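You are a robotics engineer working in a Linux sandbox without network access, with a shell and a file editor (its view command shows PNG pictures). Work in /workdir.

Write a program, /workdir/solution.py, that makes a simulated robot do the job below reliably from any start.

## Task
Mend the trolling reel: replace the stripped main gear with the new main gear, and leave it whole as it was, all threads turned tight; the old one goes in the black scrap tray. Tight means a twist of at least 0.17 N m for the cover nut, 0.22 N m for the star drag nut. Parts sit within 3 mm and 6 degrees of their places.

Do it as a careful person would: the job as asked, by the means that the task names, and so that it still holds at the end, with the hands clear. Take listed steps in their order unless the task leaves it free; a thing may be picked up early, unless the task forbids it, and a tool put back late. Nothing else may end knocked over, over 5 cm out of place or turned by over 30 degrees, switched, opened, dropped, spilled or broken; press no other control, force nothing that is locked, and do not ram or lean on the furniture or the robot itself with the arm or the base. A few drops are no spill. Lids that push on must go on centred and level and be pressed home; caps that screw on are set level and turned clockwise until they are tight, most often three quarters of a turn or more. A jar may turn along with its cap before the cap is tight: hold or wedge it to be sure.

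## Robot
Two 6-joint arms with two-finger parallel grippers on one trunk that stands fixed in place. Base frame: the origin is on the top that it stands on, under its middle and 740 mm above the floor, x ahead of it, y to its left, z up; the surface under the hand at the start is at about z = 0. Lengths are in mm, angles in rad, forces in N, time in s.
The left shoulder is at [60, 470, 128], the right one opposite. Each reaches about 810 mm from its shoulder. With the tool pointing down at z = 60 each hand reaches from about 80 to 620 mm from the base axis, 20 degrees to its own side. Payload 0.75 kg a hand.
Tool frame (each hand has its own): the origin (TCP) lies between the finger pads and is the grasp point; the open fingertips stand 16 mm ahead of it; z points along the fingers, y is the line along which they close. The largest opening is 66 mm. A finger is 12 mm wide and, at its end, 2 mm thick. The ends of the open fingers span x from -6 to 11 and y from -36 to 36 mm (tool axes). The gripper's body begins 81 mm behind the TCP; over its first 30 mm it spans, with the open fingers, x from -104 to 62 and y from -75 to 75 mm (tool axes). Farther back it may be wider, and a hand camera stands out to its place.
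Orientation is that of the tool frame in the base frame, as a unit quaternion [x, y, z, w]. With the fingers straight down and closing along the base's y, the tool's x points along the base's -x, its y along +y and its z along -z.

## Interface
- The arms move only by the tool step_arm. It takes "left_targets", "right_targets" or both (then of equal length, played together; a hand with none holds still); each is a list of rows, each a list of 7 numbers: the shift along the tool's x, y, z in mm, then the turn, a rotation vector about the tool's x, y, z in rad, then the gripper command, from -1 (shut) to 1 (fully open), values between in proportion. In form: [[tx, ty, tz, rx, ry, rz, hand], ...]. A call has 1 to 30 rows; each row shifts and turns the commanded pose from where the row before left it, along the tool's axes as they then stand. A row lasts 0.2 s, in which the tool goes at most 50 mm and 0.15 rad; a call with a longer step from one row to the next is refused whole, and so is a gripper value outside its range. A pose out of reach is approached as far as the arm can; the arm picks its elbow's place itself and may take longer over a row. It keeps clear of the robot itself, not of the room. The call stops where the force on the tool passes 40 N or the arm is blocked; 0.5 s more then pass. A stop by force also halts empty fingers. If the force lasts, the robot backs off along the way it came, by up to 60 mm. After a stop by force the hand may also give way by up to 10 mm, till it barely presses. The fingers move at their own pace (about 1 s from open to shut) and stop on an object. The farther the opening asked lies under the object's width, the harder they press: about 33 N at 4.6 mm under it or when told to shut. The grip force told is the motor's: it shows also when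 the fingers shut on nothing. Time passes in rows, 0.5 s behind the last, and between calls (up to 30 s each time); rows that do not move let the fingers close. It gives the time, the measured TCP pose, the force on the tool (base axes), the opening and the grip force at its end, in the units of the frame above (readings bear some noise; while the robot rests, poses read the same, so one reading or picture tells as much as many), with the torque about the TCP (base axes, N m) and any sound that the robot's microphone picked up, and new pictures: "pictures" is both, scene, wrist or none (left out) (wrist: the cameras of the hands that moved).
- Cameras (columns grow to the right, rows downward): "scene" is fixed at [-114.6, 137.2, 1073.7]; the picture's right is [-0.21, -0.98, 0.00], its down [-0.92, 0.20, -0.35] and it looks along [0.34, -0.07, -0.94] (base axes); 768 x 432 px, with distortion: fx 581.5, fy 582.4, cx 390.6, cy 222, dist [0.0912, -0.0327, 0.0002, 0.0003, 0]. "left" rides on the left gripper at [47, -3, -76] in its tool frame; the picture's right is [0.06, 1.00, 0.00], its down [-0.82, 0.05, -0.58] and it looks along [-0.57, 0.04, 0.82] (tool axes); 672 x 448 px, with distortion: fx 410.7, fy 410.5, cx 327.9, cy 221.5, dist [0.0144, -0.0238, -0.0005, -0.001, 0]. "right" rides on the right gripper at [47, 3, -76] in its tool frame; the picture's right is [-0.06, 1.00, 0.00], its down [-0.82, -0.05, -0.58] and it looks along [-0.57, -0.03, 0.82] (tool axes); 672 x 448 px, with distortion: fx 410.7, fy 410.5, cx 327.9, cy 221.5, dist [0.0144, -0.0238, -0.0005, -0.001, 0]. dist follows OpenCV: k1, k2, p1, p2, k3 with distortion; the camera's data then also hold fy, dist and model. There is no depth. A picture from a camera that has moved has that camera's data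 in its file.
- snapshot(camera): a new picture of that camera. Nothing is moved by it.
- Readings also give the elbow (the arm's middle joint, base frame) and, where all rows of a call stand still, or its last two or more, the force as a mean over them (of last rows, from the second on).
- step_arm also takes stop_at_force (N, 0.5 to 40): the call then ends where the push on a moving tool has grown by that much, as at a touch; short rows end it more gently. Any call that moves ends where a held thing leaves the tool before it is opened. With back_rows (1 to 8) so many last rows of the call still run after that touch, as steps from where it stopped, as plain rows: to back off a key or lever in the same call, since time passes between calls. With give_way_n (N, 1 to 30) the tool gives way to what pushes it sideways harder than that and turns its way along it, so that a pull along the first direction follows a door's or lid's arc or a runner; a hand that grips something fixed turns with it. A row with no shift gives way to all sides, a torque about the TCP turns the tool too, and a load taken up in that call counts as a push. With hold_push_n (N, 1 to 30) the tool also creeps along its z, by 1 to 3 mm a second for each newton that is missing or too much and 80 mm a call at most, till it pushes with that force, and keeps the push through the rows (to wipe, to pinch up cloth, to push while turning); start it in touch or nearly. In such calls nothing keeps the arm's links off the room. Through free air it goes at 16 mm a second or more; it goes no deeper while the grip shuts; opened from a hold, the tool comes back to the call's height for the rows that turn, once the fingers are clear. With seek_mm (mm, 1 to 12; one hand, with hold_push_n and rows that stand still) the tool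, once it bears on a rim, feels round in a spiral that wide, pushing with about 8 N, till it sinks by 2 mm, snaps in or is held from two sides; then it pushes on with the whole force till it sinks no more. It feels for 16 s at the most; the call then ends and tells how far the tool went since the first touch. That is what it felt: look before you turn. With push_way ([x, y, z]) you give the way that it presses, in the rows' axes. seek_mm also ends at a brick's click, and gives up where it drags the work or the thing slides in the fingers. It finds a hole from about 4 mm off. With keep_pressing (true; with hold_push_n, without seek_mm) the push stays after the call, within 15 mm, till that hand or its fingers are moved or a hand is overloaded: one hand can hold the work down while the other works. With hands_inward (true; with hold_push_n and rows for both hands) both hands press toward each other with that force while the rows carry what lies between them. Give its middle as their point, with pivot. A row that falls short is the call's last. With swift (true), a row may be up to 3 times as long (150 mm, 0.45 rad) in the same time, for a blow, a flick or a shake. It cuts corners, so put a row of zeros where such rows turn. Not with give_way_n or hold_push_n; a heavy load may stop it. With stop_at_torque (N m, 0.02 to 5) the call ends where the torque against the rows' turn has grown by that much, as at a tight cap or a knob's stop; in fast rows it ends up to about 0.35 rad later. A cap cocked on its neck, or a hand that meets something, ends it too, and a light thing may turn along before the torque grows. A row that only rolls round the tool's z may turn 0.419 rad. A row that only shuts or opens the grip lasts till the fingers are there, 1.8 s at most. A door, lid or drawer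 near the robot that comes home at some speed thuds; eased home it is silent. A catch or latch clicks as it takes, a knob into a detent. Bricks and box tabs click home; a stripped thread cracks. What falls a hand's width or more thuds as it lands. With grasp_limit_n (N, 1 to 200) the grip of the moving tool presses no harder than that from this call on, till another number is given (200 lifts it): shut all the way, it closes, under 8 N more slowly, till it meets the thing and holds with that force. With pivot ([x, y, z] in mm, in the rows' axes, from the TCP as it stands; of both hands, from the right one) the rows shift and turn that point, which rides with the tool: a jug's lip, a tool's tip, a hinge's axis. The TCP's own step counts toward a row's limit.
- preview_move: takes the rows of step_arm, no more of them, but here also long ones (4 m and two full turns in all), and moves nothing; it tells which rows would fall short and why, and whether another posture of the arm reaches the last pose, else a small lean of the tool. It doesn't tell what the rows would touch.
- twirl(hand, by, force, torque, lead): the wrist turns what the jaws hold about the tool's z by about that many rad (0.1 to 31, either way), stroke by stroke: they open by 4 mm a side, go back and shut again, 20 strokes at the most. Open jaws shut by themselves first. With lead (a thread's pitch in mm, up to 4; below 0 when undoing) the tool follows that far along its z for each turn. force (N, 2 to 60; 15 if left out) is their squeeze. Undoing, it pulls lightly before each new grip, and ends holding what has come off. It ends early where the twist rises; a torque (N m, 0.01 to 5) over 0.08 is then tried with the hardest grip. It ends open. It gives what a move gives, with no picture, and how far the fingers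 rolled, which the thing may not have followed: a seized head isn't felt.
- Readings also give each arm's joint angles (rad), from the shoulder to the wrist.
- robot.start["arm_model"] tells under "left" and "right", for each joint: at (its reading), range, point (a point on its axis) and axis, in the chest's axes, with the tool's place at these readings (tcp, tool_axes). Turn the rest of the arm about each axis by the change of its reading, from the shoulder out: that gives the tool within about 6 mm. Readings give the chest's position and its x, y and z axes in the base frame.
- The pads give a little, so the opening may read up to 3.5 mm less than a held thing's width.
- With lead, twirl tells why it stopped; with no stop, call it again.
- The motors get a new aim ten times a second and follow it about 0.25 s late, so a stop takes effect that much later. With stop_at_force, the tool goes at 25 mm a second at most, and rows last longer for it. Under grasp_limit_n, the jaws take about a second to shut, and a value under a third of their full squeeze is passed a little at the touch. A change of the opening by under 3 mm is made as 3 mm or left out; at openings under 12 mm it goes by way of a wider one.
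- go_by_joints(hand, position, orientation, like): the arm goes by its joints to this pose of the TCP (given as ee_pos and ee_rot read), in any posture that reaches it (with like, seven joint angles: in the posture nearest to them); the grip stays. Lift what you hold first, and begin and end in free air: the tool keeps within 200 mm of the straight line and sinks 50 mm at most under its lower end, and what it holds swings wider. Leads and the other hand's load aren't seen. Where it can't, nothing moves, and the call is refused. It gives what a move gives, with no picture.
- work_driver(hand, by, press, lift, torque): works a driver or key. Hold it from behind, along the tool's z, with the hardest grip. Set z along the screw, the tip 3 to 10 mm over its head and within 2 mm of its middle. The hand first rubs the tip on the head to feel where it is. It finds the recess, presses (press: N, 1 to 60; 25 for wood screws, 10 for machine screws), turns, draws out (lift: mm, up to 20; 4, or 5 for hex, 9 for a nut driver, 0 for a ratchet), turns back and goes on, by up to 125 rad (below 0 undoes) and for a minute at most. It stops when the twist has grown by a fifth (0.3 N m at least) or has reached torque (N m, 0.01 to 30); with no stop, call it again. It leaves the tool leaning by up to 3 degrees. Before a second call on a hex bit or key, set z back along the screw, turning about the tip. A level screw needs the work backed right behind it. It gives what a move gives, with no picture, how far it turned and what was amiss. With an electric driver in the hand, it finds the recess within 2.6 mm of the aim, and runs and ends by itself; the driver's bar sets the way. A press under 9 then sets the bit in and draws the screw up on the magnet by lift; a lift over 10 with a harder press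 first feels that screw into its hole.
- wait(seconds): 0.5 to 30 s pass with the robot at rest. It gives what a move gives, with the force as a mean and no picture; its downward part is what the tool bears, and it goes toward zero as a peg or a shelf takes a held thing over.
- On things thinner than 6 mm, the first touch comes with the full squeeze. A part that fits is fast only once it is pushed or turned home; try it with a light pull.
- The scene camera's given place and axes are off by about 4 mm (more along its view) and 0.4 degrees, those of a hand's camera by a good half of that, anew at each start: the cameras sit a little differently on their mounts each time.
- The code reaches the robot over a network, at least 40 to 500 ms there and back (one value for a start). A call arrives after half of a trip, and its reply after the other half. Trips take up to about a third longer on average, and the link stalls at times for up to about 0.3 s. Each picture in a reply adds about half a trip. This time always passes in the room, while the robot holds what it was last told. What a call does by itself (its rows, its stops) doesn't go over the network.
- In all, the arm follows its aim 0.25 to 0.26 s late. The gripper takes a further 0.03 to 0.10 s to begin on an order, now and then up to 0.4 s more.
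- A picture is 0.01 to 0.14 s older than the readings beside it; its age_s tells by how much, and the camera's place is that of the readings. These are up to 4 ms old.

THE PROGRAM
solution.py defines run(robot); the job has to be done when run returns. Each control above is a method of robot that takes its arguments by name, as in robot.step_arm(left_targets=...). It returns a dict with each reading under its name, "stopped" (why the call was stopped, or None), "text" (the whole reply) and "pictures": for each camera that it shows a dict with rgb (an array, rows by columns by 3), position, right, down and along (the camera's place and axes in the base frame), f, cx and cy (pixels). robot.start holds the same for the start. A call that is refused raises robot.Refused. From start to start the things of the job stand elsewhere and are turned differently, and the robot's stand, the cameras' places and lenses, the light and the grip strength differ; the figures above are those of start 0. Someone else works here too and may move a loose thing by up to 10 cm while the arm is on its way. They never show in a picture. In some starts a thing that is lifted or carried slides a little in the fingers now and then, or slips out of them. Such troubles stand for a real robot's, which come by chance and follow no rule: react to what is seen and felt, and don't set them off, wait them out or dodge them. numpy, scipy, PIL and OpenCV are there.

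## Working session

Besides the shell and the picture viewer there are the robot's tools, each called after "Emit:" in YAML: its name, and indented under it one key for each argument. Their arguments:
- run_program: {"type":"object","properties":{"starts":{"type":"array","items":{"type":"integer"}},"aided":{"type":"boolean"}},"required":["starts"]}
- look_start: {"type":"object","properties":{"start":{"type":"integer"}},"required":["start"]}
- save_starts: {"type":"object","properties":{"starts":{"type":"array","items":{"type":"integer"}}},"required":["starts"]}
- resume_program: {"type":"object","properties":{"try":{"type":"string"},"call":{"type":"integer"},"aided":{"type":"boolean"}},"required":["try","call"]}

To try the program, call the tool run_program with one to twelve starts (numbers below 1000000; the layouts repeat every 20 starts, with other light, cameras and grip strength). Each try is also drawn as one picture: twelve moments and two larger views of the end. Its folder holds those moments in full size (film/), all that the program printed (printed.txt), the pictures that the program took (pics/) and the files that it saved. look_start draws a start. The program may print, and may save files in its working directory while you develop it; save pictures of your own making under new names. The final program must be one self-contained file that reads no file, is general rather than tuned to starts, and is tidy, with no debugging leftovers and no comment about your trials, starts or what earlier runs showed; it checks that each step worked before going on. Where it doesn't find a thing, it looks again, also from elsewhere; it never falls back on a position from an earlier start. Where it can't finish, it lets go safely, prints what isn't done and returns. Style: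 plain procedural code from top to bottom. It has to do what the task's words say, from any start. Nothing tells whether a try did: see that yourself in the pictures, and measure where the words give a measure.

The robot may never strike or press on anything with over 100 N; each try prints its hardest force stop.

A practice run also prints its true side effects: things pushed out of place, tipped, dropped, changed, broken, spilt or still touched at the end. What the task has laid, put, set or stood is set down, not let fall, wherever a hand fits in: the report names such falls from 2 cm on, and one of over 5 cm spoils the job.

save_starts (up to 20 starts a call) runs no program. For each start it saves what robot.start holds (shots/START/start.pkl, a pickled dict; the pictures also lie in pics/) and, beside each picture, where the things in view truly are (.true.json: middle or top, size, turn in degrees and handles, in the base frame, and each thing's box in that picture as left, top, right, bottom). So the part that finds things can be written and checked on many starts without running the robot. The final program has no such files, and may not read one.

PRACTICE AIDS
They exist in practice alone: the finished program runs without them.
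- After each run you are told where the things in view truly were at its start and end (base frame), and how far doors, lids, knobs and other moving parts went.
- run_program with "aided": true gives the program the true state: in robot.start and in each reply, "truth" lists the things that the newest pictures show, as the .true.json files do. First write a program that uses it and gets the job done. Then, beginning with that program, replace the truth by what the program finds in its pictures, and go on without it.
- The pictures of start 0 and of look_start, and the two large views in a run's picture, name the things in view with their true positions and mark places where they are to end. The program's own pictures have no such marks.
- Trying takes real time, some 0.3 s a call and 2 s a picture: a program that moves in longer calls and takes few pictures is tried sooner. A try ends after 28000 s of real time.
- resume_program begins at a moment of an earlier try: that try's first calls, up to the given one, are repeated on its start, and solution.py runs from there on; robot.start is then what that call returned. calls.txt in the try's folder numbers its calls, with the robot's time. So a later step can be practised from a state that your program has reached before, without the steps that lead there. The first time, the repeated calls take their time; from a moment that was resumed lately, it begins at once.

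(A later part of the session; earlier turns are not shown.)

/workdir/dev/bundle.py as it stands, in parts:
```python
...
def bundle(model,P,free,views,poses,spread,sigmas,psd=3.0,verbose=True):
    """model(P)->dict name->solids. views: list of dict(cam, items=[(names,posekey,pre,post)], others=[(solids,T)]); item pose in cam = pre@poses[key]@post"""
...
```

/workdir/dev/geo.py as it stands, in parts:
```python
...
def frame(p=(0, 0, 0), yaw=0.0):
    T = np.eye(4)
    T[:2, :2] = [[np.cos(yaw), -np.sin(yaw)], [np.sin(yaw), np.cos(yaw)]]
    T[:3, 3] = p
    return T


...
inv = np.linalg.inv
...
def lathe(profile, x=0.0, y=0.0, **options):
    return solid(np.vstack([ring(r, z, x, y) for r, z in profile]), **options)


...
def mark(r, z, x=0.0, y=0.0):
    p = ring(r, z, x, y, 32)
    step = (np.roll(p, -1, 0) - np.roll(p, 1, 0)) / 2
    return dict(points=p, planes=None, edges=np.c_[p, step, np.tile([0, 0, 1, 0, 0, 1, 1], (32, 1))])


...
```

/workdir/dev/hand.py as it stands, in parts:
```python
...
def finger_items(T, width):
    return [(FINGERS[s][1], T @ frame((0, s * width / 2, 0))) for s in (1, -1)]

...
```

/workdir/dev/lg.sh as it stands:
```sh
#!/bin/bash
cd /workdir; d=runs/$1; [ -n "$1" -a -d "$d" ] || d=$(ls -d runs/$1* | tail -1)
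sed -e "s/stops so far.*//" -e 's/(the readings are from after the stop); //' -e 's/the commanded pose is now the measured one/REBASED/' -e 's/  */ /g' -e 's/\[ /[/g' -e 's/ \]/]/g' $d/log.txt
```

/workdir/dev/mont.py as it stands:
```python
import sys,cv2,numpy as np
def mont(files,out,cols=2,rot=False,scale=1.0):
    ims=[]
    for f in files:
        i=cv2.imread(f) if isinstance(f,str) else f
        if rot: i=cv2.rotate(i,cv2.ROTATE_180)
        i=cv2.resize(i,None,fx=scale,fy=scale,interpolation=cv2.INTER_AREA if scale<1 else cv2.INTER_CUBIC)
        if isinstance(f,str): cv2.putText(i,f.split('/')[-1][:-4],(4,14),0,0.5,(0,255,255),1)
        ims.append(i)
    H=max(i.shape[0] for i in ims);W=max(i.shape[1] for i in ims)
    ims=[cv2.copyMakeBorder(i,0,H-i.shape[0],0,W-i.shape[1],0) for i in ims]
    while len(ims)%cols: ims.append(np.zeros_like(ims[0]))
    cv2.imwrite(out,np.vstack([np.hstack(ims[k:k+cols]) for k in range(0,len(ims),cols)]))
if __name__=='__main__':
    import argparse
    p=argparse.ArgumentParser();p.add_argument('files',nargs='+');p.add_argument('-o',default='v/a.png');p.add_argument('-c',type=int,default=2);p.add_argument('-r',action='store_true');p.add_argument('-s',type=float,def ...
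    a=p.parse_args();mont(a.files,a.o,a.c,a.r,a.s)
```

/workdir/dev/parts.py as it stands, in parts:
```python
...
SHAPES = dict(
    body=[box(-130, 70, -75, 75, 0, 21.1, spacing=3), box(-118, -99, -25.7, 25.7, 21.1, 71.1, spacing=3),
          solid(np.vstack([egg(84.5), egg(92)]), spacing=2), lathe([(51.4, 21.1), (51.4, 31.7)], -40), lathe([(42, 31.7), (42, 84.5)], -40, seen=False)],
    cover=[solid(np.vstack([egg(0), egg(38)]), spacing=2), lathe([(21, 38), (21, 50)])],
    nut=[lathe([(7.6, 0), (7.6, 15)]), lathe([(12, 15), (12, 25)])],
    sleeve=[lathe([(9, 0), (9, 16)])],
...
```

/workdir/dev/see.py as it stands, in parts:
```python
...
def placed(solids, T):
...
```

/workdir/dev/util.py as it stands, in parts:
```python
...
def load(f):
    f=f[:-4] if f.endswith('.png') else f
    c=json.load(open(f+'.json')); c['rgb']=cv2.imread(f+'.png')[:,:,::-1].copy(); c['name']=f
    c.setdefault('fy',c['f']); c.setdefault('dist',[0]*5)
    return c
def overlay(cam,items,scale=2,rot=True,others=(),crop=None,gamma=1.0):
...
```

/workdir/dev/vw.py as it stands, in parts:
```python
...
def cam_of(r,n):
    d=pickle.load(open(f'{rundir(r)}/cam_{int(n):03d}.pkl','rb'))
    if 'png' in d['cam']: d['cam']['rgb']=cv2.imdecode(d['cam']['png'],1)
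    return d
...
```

View /workdir/v/a.png

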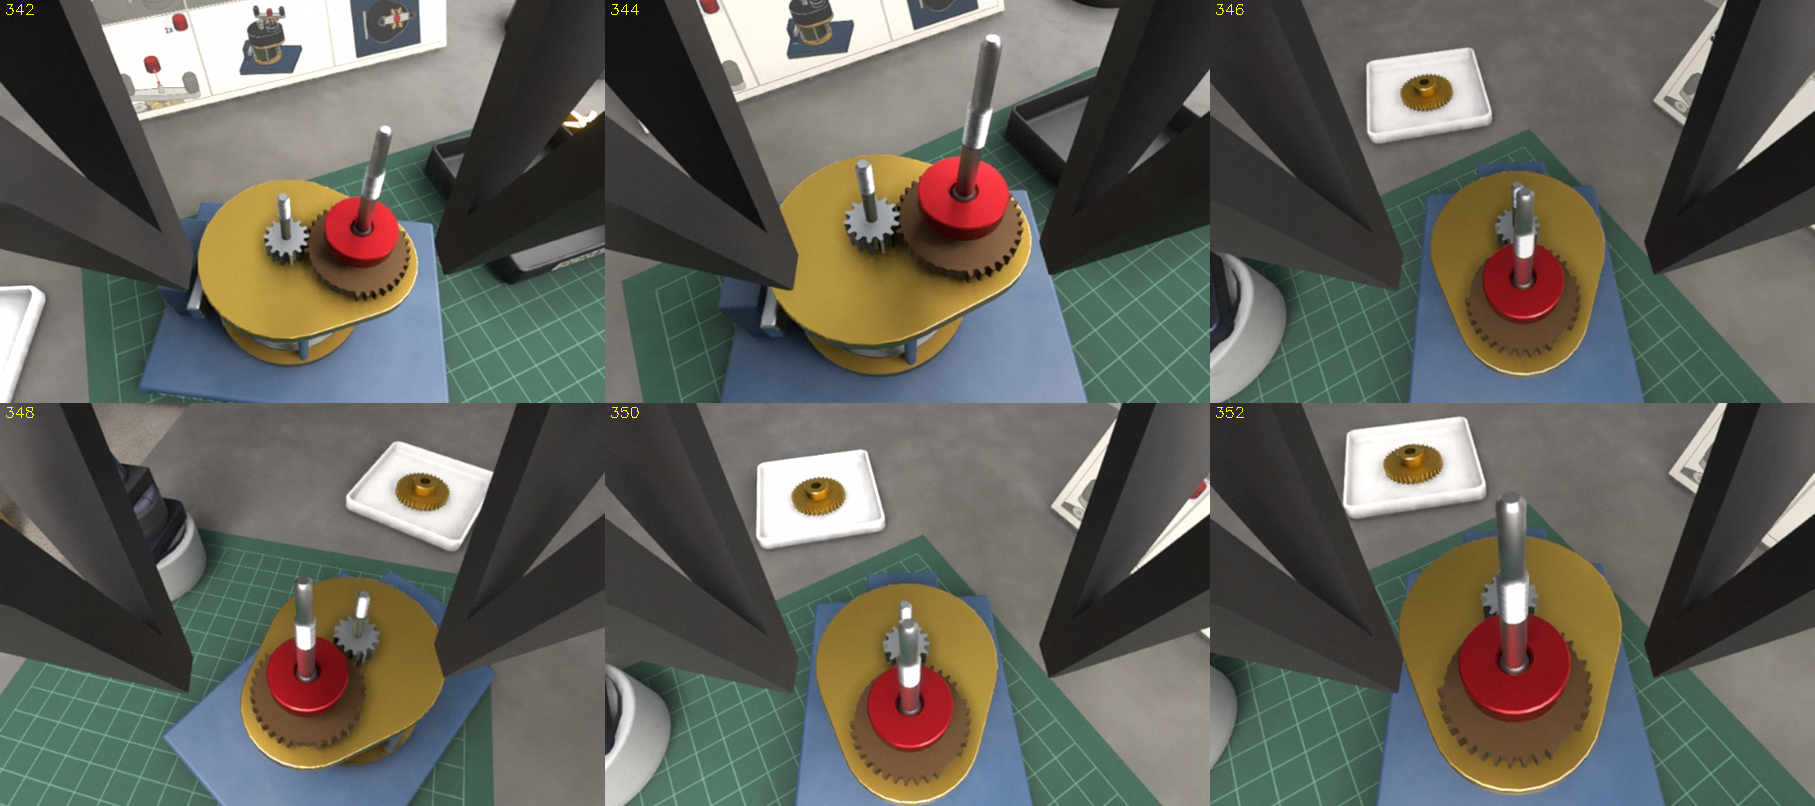

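```bash
cd /workdir/dev && ./lg.sh 021_start1 | sed -n '/checkpoint star/,/checkpoint sleeve/p' | cut -c1-170 | grep -v settle; echo; ./lg.sh 021_start17 | sed -n '3,40p' | cut -c1-170 | grep -v lower; echo;  ./lg.sh 021_start0 | sed -n '/checkpoint star/,$p' | cut -c1-170 | grep -v -E 'settle|lower' | head -32
```

```text
[151] == checkpoint star call 151 cpu 4
[155] see 0.79 [0.96 0.21 -1.11 0.08 0.23 0.91] [0.03 0.01 -0.25 0.06 0.2 0.04]
[157] at sleeve pad [-0.2 -0.6 145.1] z [0. -0.] lag [0.6 -0. 1.1 0.2 -0.1 0.3] w 34.0 F [-0.1 0.7 2.8] [-0.12 0.06 0.02] roll 0.2
[158] grip sleeve pad [-0.2 -0.8 144.3] z [0. -0.] lag [0.8 -0.1 1.9 0.2 -0.1 -0.] w 16.6 F [0.3 1.4 6.9] [-0.13 0.09 0.] roll 0.19
[160] drawn pad [0.8 -0.1 149.7] z [0.6 0.] lag [-0.3 0.7 14.1 1.6 -0.6 -0.2] w 16.6 F [2.2 6. -6.5] [0.21 -0.14 0.04] roll 0.19
[161] up pad [1.7 0.2 193.8] z [1.1 0.1] lag [-0.5 0.7 15.3 2.1 -0.8 -0.1] w 16.6 F [-0.2 0.8 -4.1] [0.17 0.01 0.] roll 0.19
[162] held sleeve 0.81 [0.34 0.63 1.36 0.1 -1.7 0.06]
[164] HEARD heard: thud
[164] STOP pad [288.3 -548.9 34.4] z [-0. -0.2] lag [2.1 -2.5 167.5 -0.2 -0.1 -1.] w 0.0 F [-1.6 0.6 -1.2] [-0.07 -0.18 0.01] roll -0.29 heard: thud stopped in row 5 (rig
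[165] held sleeve 0.0 [-3.37 0.23 0.26 -0.11 -4.52 0.02]
[168] lower pad [291.2 -549.8 9.5] z [0.1 0.1] lag [-3.1 0.4 -2.3 0.1 0.3 -0.1] w 0.0 F [0.5 0.5 3.3] [0.03 0.15 0.08] roll -0.31
[169] lower pad [291.3 -550.1 8.] z [-0. 0.1] lag [-3.3 0.7 -3.3 0.1 0.2 -0.1] w 0.0 F [1.2 0.2 2.7] [0.02 0.16 0.01] roll -0.31
[170] lower pad [292. -550.2 5.9] z [0.1 0.1] lag [-4. 0.8 -3.6 0.1 0.3 -0.1] w 0.0 F [0.7 0. 2.9] [0. 0.19 0.01] roll -0.31
[171] lower pad [292.2 -549.8 5.] z [0.2 0.2] lag [-4.2 0.4 -5.2 0. 0.5 -0.] w 0.0 F [-1. 1.4 11.7] [-0.02 0.17 0.03] roll -0.31
[171] set sleeve [292.34 -549.94 1.15]
[173] open pad [291.9 -548.8 4.9] z [0.2 0.3] lag [2.1 -1.5 3. -0.3 -0.6 -0.2] w 33.8 F [-0.5 0.4 0.1] [-0.07 -0.09 0.03] roll -0.31
[176] part sleeve 0.15 [-2.79 14.76 0.24 -0.02 -0. -0.03] [295.12 -564.7 1.45]
[176] == checkpoint sleeve call 176 cpu 5

[3] slack [-28.32 21.54]
[4] see 0.81 [-10.05 1.37 -3.84 2.13 0.98 -0.44] [0.02 -0.15 -0. 0.07 0.02 0.04]
[6] see 0.8 [0.09 -0.84 0.72 0.31 -0.26 0.18] [0.02 -0.02 0.14 0.11 -0.08 0.01]
[7] STOP pad [33.1 48.5 228.8] z [0.9 0.4] lag [-46.2 12.5 0.3 0.9 1. -9.5] w 65.9 F [6.3 -11.5 -6.3] [0.06 1.43 -0.83] roll -0.59 right hand out of reach, approached as 
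[8] see 0.8 [-0.07 -0.05 0.4 0.12 -0.02 0.07] [0. 0. 0.07 0.06 -0.01 0.01]
[9] STOP pad [32.7 22.1 228.4] z [0.7 -1.1] lag [23.6 -0.6 0.2 -1.7 -1.4 40.9] w 65.9 F [-5.2 -11.1 -6.6] [0.13 -0.12 0.01] roll 0.17 the right wrist leant on something, 
[10] see 0.8 [0.3 0.06 -0.67 -0.02 0.32 -0.18] [-0.02 0. -0.13 -0.01 0.24 -0.01]
[10] errors [-0.88 -0.34 -0.08 1.94 2.11 0.04] [0.05 -0. -0.95] [226.04 -3.12 -0.01]
[13] see 0.78 [0.16 0.13 0.22 0.04 -0.14 0.15] [0.01 0. 0.03 0.03 -0.11 0.01]
[14] STOP pad [15.9 43.6 222.5] z [-1.8 0.9] lag [-43.5 19.4 -25.8 -2.6 1.1 5.3] w 34.0 F [-4.8 -10.7 -5.8] [0.15 -0.09 0.] roll -0.31 the right wrist leant on something,
[15] STOP pad [14.1 41.2 220.9] z [-2.6 1.4] lag [2.5 -1.6 1.4 -0.8 0.5 -0.2] w 34.0 F [5.4 10.8 5.7] [-0.18 0.02 -0.07] roll -0.31 right hand out of reach, approached as
[15] at cap pad [14.1 41.2 220.9] z [-2.6 1.4] lag [0. 0. 0. 0. 0. 0.] w 34.0 F [5.4 10.8 5.7] [-0.18 0.02 -0.07] roll -0.31 right hand out of reach, approached as far as
[16] grip cap pad [14.5 40. 220.5] z [-2.7 1.2] lag [1.1 0.4 0.4 -0.1 -0.2 -0.2] w 0.0 F [6.1 11.2 6.1] [-0.17 -0.03 -0.09] roll -0.31 the right wrist leant on something,
[18] STOP pad [14.7 40.1 221.9] z [-2.7 1.2] lag [-0.1 0.1 0.9 0.3 -0.1 0.] w 0.0 F [-0.8 -0.7 0.1] [-0.15 0.12 -0.01] roll -0.31 right hand out of reach, approached as f
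[18] drawn pad [14.7 40.1 221.9] z [-2.7 1.2] lag [0. 0. 0. 0. 0. 0.] w 0.0 F [-0.8 -0.7 0.1] [-0.15 0.12 -0.01] roll -0.31 right hand out of reach, approached as far as 
[19] up pad [13.9 41. 201.4] z [-2.7 1.1] lag [-1.6 -2.5 11.7 1.3 -0.6 0.] w 0.0 F [6.2 13.8 4.1] [-0.12 0.13 0.02] roll -0.31 hardest press of base, trunk or arm so far:
[20] held cap 0.45 [0.21 0.68 -0.69 0.59 -0.43 -0.16]
[23] held cap 0.03 [0.74 0.25 -1.22 -0.24 -0.92 -0.12]
[27] settle 3 [0.06 -0.69 -3.05 0.5 0.52 -0.05]
[37] set cap [241.24 -549.73 -17.02]
[39] open pad [232.5 -591.8 22.9] z [-0.1 0.2] lag [1.2 -0.6 1.5 -0.2 -0.3 -0.] w 34.0 F [1.2 -1.1 2.1] [0.12 0.12 -0.03] roll -0.62 hardest press of base, trunk or arm s
[42] part cap 0.03 [-2.29 -0.88 0.04 0. 0. -0.01] [243.44 -548.63 -17.07]
[42] == checkpoint cap call 42 cpu 2
[44] STOP pad [44.9 52.8 207.8] z [2.5 0.2] lag [-42.1 -559.9 12.5 1.5 -2.3 -75.7] w 65.9 F [4.4 7.2 4.8] [0.12 0.11 0.] roll -0.25 right hand out of reach, approached as
[46] see 0.53 [-0.68 0.35 0.52 0.04 -0.05 0.24] [-0.68 0.35 0.52 0.04 -0.05 0.24]
[48] STOP pad [20.1 46.9 188.1] z [0.5 0.7] lag [-48.1 20. 10.8 1.5 0.1 11.3] w 38.1 F [-4.7 -9.8 -7.1] [0. -0.14 0.08] roll -0.22 hardest press of base, trunk or arm so 
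[55] settle 8 [-32.56 11.89 -1.36 -0.42 0.41 6.]
[64] settle 8 [-32.73 11.58 -14.42 -1.82 0.66 4.93]

[138] == checkpoint star call 138 cpu 4
[142] see 0.8 [0.95 -1.2 0.09 0.07 0.08 -0.2] [0.04 -0.04 -0. 0.06 0.07 -0.01]
[146] at sleeve pad [-0.6 0.3 146.1] z [-0.2 0.1] lag [-0.6 -0. 4.9 0.6 -0.3 0.2] w 33.5 F [0.1 -0.7 1.9] [-0.04 0.02 -0.01] roll -0.95
[147] grip sleeve pad [-0.2 0.2 145.9] z [-0.1 0.] lag [-0.7 0.4 5.1 0.8 -0.3 0.2] w 16.4 F [-1.2 -5.2 -0.7] [0.2 -0.12 -0.02] roll -0.95
[149] drawn pad [0.5 0.2 151.4] z [0.1 -0.2] lag [-0.7 -0. 16.3 1.4 -0.6 -0.] w 16.4 F [1. 2. -5.] [0.32 -0.05 0.] roll -0.95
[150] up pad [0.9 -0.3 193.5] z [0.6 -0.6] lag [-0.1 1.2 7.8 1. -0.3 0.2] w 16.4 F [-2.6 -7.9 -3.4] [0.18 -0.08 0.04] roll -0.95
[151] held sleeve 0.81 [-1.23 -0.31 0.58 -0.14 -0.15 -0.03]
[154] held sleeve 0.85 [-0.03 0.01 0.43 -0.01 -2.08 0.]
[160] set sleeve [291.05 -549.3 -2.51]
[162] open pad [289.1 -549.3 2.5] z [-0.1 0.1] lag [1.8 -0.6 2.9 -0.2 -0.6 0.] w 33.5 F [1. -1.5 -1.3] [-0.05 -0.19 -0.02] roll -0.33
[165] part sleeve 0.87 [0.68 0.11 0.26 0.07 -0.31 -0.14] [290.36 -549.42 -2.28]
[165] == checkpoint sleeve call 165 cpu 5
[169] see 0.18 [3.06 3.57 1.45 -6.74 -0.38 1.74] [3.06 3.57 1.45 -6.74 -0.38 1.74]
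[174] at nut pad [-39.7 0.7 144.3] z [-0.1 0.3] lag [-2.4 1.3 6.8 0.8 -0. -0.2] w 32.4 F [1.2 3.8 2.] [-0.22 0.02 0.05] roll 0.0
[175] grip pad [-39.8 0.8 143.7] z [-0.1 0.3] lag [-2.5 1.2 7.4 0.8 -0. 0.3] w 0.0 F [0.8 1.1 1.2] [-0.05 -0.03 0.03] roll 0.01
[176] roll 0.29 pad [-41.8 0.3 137.7] z [0.4 -0.9] lag [-1.7 -0.1 13.8 1.8 -0.5 0.6] w 0.0 F [2.1 6.7 0.4] [-0.08 0.08 0.] roll -1.78
[180] grip pad [-40.6 -0.7 146.] z [0.1 -0.] lag [1.3 1.6 7.3 1.3 -0.1 -0.1] w 0.0 F [-1. -4.2 -0.7] [0.04 -0.08 -0.03] roll 0.01
[181] roll 0.57 pad [-41.1 1.5 139.3] z [0.3 -1.] lag [-1.2 0.2 14.3 1.8 -0.6 0.6] w 0.0 F [3.6 10.5 2.1] [-0.18 0.09 0.] roll -1.78
[185] grip pad [-40.8 0.1 146.2] z [-0.1 -0.] lag [2.3 0.2 6.8 1. -0.3 -0.] w 0.0 F [-3. -6.4 -1.9] [0.13 -0.09 -0.03] roll 0.01
[186] roll 0.86 pad [-39.7 2.7 139.2] z [0.5 -0.9] lag [-1.2 -0.1 14.2 1.8 -0.5 0.7] w 0.0 F [2.5 6.4 1.4] [-0.03 0.1 0.01] roll -1.78
[189] see 0.22 [-3.82 1.83 0.76 -8.33 -2.86 0.13] [-3.82 1.83 0.76 -8.33 -2.86 0.13]
[190] grip pad [-40.1 -0.2 145.3] z [0. -0.1] lag [2.3 0.8 8.1 1.2 -0.3 -0.4] w 0.0 F [0.8 1.1 0.9] [-0.2 0. 0.01] roll 0.0
[191] roll 1.15 pad [-40.1 3.3 141.7] z [0.3 -0.8] lag [-1.5 -0.7 12.1 1.6 -0.5 0.6] w 0.0 F [2.9 7.4 1.8] [-0.01 0.08 0.] roll -1.78
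[194] grip pad [-40.7 0. 146.2] z [-0.1 -0.] lag [2.4 0.3 7.5 1. -0.3 -0.2] w 0.0 F [-2.3 -7.4 -1.7] [0.17 -0.1 0.] roll 0.01
[195] roll 1.43 pad [-40.7 2.5 141.8] z [0.4 -0.9] lag [-0.4 -0.9 12.3 1.8 -0.5 0.7] w 0.0 F [2.9 7.9 2.5] [-0.14 0.12 0.] roll -1.78
[198] grip pad [-39.9 -0. 145.9] z [-0.1 -0.1] lag [2. 0.9 8.2 1.1 -0.4 -0.] w 0.0 F [-2.3 -7.4 -2.3] [0.15 -0.11 0.] roll 0.01
[199] roll 1.72 pad [-41.1 3. 142.5] z [0.3 -0.8] lag [-0.6 -1.5 12. 1.6 -0.5 0.8] w 0.0 F [2. 4.9 1.5] [-0.02 0.1 -0.01] roll -1.77
[202] see 0.19 [-0.45 1.43 -1.78 -5.41 1.15 4.55] [-0.45 1.43 -1.78 -5.41 1.15 4.55]
[203] grip pad [-41.1 -0.7 146.9] z [-0.1 -0.1] lag [3.2 0.3 7.5 1.1 -0.4 -0.2] w 0.0 F [-2.3 -7.7 -2.9] [0.18 -0.08 0.] roll 0.01
[204] roll 2.01 pad [-41.1 3.4 143.5] z [0.2 -0.9] lag [-1. -1.7 11.3 1.6 -0.6 0.5] w 0.0 F [3.1 7.7 1.9] [-0.14 0.12 0.01] roll -1.78
[207] grip pad [-41.3 -0.3 148.1] z [-0.1 -0.] lag [3. -0.1 6.7 1. -0.3 -0.2] w 0.0 F [-2.3 -5.8 -0.4] [0.06 -0.06 -0.01] roll 0.01
[208] roll 2.29 pad [-42.1 2.7 142.9] z [0.3 -0.8] lag [0.2 -2.1 12.3 1.6 -0.5 0.5] w 0.0 F [2.3 4.2 0.5] [0.18 0.02 -0.02] roll -1.78
```

```bash
cd /workdir/dev && ls ../runs/021_start17/film | head -20; grep -n -E '^ *(7|9|14)\b' ../runs/021_start17/calls.txt | cut -c1-600; python3 - <<'E'
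import pickle,numpy as np
for n in range(20):
    s=pickle.load(open(f'/workdir/shots/{n}/start.pkl','rb'))
    print(n,s['left_ee_pos'],s['right_ee_pos'],np.round(s['pictures']['scene']['position']))
E
python3 mont.py $(ls ../runs/021_start17/film/* | head -2) -o ../v/a.png
```

```text
00_0s.png
01_23s.png
02_46s.png
03_77s.png
04_98s.png
05_126s.png
06_158s.png
07_202s.png
08_255s.png
09_335s.png
10_415s.png
11_482s.png
7:7 12.8 s step_arm
9:9 15.8 s step_arm
14:14 19.3 s step_arm
0 [300.4, 469.9, 325.2] [300.7, -185.2, 324.3] [-115.  137. 1074.]
1 [300.6, 469.9, 325.3] [300.5, -470.2, 324.9] [ -64.  102. 1113.]
2 [301.3, 469.7, 357.3] [252.7, -334.0, 360.9] [ -23.   92. 1104.]
3 [272.0, 98.0, 323.6] [305.9, -176.3, 324.2] [-284. -548.  664.]
4 [265.9, 112.5, 323.9] [268.2, -106.7, 324.0] [-242.  612.  642.]
5 [300.4, 469.4, 324.8] [321.0, -491.2, 325.0] [-102.  109. 1140.]
6 [277.1, 82.5, 323.5] [309.0, -171.6, 324.4] [ -43.  -28. 1018.]
7 [300.3, 470.5, 324.8] [301.6, -183.9, 324.2] [-387.  661.  656.]
8 [300.8, 469.6, 324.7] [292.2, -394.7, 325.2] [ -97.  117. 1086.]
9 [300.5, 469.4, 325.0] [302.5, -182.6, 324.2] [ -97.  281. 1060.]
10 [300.6, 470.5, 324.6] [341.3, -397.4, 325.4] [ -65.   13. 1106.]
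11 [283.2, 67.0, 323.2] [304.8, -179.0, 323.9] [-110.  -44.  965.]
12 [300.7, 470.1, 324.9] [263.5, -325.3, 325.4] [ -84.  172. 1085.]
13 [300.4, 469.6, 324.9] [305.0, -177.6, 324.2] [-244.  717.  713.]
14 [300.7, 469.8, 324.5] [295.6, -296.3, 325.0] [ -58.  159. 1081.]
15 [278.9, 76.6, 323.5] [253.1, -138.9, 324.0] [-166. -246. 1282.]
16 [300.7, 470.1, 342.8] [295.3, -194.3, 348.0] [-245. -154. 1390.]
17 [274.6, 90.4, 323.5] [260.6, -124.6, 323.9] [-274.  615.  368.]
18 [300.6, 469.7, 325.1] [299.3, -386.9, 325.6] [-229. -166. 1393.]
19 [300.7, 470.0, 325.2] [275.8, -221.3, 324.4] [-106.  121. 1065.]
```

View /workdir/v/a.png

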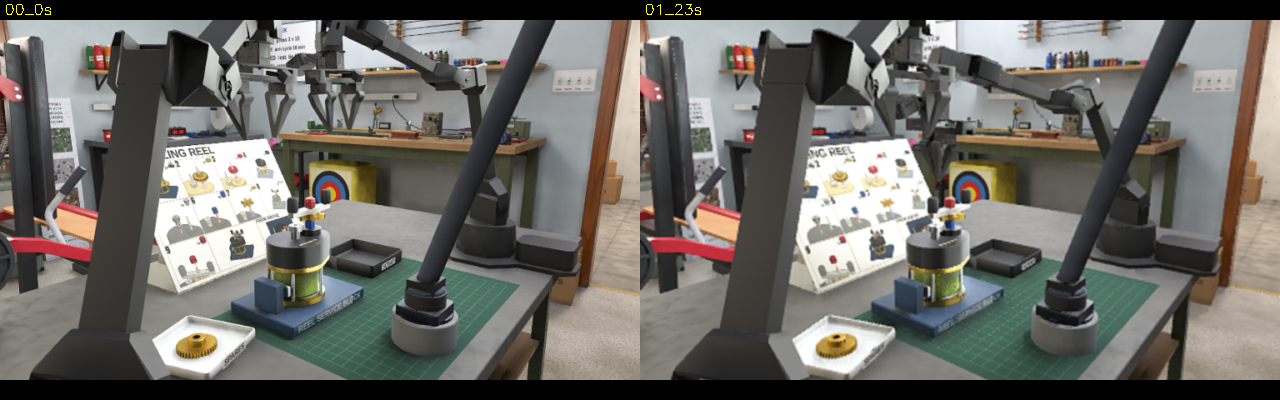

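```bash
cd /workdir/dev && ./lg.sh 021_start1 | tail -2 | head -1 | tr ')' '\n' | grep -E 'drum|gear'; python3 vw.py -r 021_start1 344 352 -c 2 -s 3 -k 230 30 510 400
```

```text
, ('new main gear', [248.0, 166.0, 13.0], [56.0, 56.0, 18.0], -109.0, 0
, ('gear change leaflet', [556.0, -193.0, 133.0], [420.0, 193.0, 265.0], -90.0, 0
, ('drag drum', [190.0, -128.0, 119.0], [38.0, 38.0, 10.0], -118.0, 0
, ('stripped main gear', [190.0, -128.0, 105.0], [56.0, 56.0, 18.0], -118.0, 0
```

View /workdir/v/a.png

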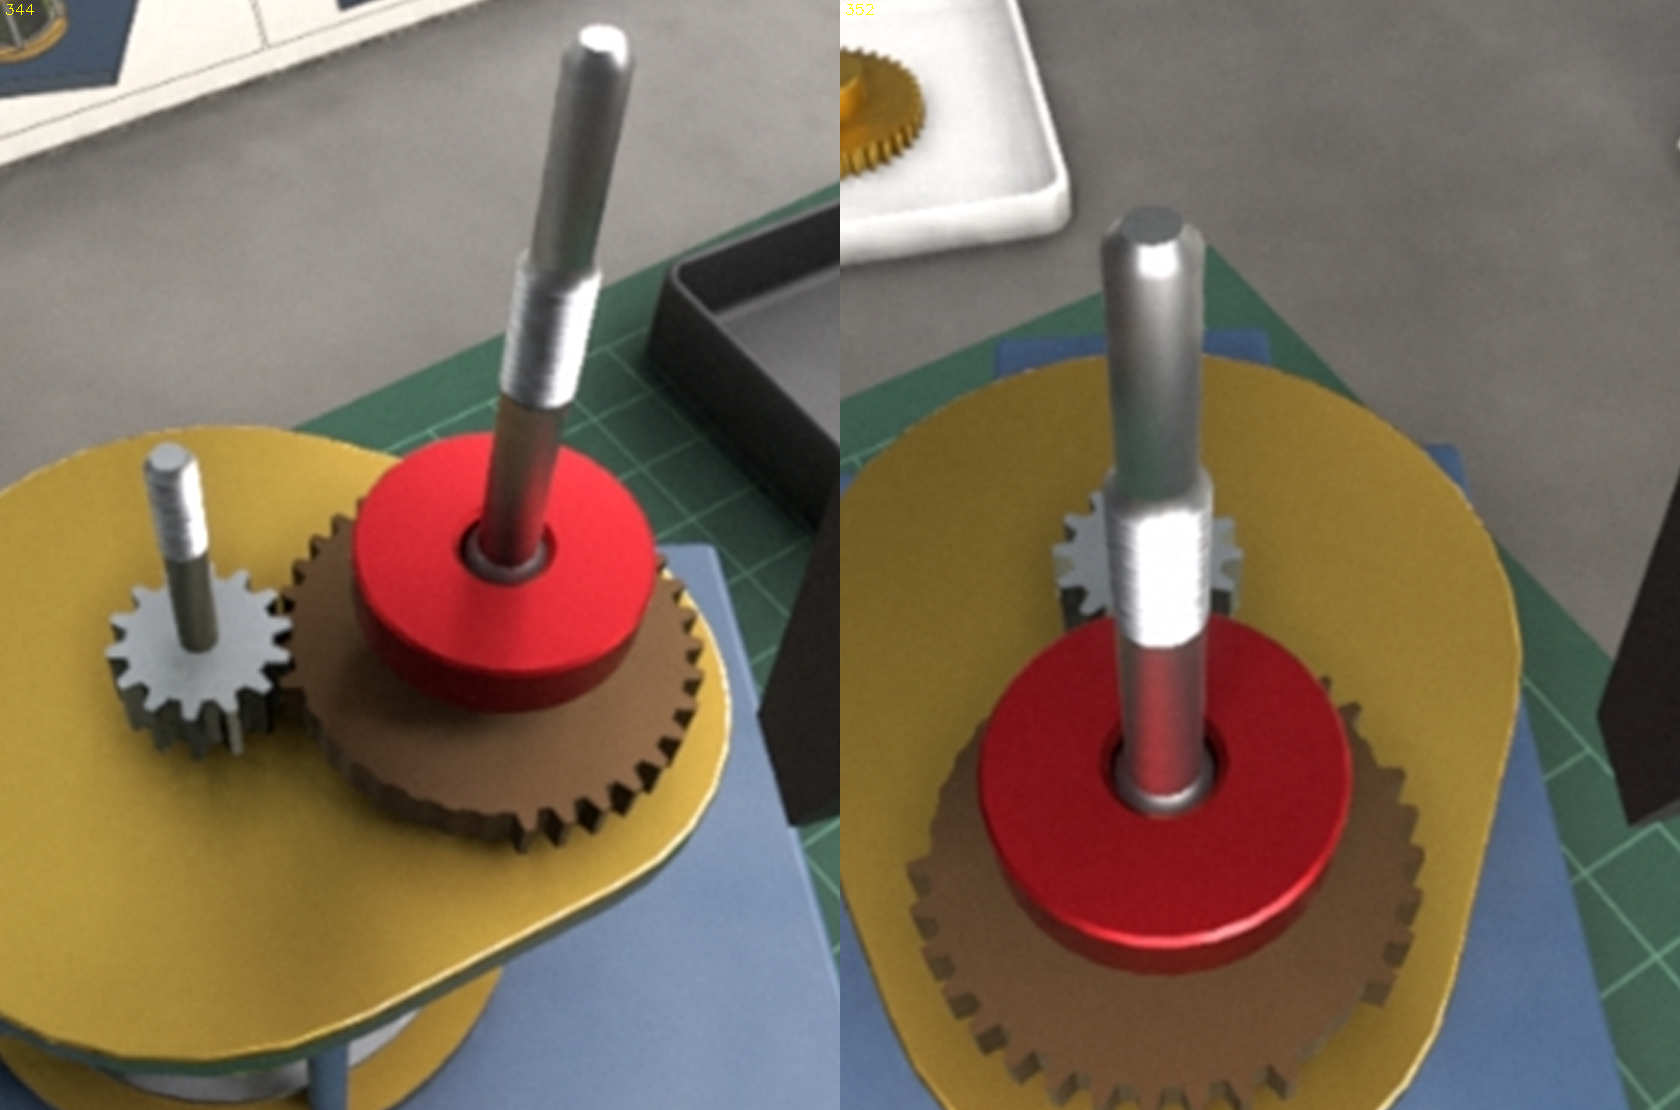

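```bash
cd /workdir/dev && cat > f1.py <<'E'
from vw import *
from bundle import bundle
P=dict(r1=3.3,rt=2,zt=191,zc=188,r2=4.2,z2=165,z3=150,r3=3.8,pr=2.9,pt=141,prt=1.8,pz=130,rd=19,rh=6.3,gz=104,piz=108,ch=4.8,ch2=4.8,sh=4.7,nh=3,sth=4.3,hub=12,crh=4.3)
def model(P):
    return dict(body=SHAPES['body'],
      shaft=[lathe([(P['r1'],P['z2']),(P['r1'],P['zc']),(P['rt'],P['zt'])]),lathe([(P['r2'],P['z3']),(P['r2'],P['z2'])]),lathe([(P['r3'],92),(P['r3'],P['z3'])]),lathe([(P['pr'],92),(P['pr'],P['pt']-1.5),(P['prt'],P['pt'])],-40)],
      drum=[lathe([(P['rd'],114),(P['rd'],124)]),mark(P['rh'],124.05)],
      gear=[lathe([(27,96),(27,104)],seen=False),lathe([(12,92),(12,108)],-40,seen=False)],
      cover=placed(SHAPES['cover'],frame((0,0,92)))+[mark(P['ch'],142.05),mark(P['ch2'],130.05,-40)],
      sleeve=placed(SHAPES['sleeve'],frame((0,0,142)))+[mark(P['sh'],158.05)],
      nut=placed(SHAPES['nut'],frame((-40,0,130)))+[mark(P['nh'],155.05,-40)],
      star=placed(SHAPES['star'],frame((0,0,158)))+[lathe([(P['hub'],158),(P['hub'],170)]),mark(P['sth'],170.05)])
views=[];poses={}
for r,ns,names in (('021_start1',(342,344,346,348,350,352),('body','shaft','drum','gear')),('018',(453,455,457),('body','shaft','cover')),('021_start1',(315,),('body','shaft','cover')),('019',(460,470),('body','shaft','cover')),
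                   ('021_start1',(155,),('body','shaft','cover','sleeve','nut')),('021_start0',(142,),('body','shaft','cover','sleeve','nut')),('016',(284,286),('body','shaft','cover','sleeve','nut')),('021_start1',(69,),('body','shaft','cover','sleeve','nut','star'))):
    for n in ns:
        d=cam_of(r,n);k=f'{r}{n}';poses[k]=d['cam']['reel'];views.append(dict(cam=d['cam'],items=[(names,k,np.eye(4),np.eye(4))],others=finger_items(inv(d['mount']),d['width'])))
P=bundle(model,P,[k for k in P if k not in('gz','piz','pz')],views,poses,[3,3,3,.02,.02,.02],[5,4,3,2,2,1.5,1.5],psd=2)
print([round(v['score'],2) for v in views])
M=model(P)
mont([overlay(v['cam'],[(M[n],poses[v['items'][0][1]]) for n in v['items'][0][0]],2,others=v['others'],crop=(150,20,500,420)) for v in (views[1],views[11],views[-1])],'/workdir/v/a.png',3)
E
python3 f1.py
```

```text
5 score 0.851 min 0.79 rms 1.65
4 score 0.845 min 0.78 rms 1.27
3 score 0.834 min 0.77 rms 1.02
2 score 0.815 min 0.73 rms 0.81
2 score 0.818 min 0.74 rms 0.79
1.5 score 0.798 min 0.71 rms 0.72
1.5 score 0.798 min 0.71 rms 0.71
r1=3.04(0.02), rt=1.89(0.04), zt=192.02(0.10), zc=190.00(0.17), r2=3.94(0.03), z2=170.06(0.12), z3=152.53(0.14), r3=3.95(0.04), pr=2.81(0.06), pt=143.82(0.20), prt=2.19(0.09), rd=18.99(0.03), rh=5.69(0.08), ch=4.79(0.06), ch2=4.09(0.10), sh=4.87(0.08), nh=3.19(0.08), sth=4.12(0.13), hub=11.98(0.08), crh=4.30(2.00)
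[np.float64(0.8), np.float64(0.79), np.float64(0.82), np.float64(0.81), np.float64(0.81), np.float64(0.81), np.float64(0.78), np.float64(0.83), np.float64(0.81), np.float64(0.79), np.float64(0.81), np.float64(0.71), np.float64(0.8), np.float64(0.8), np.float64(0.82), np.float64(0.81), np.float64(0.79)]
```

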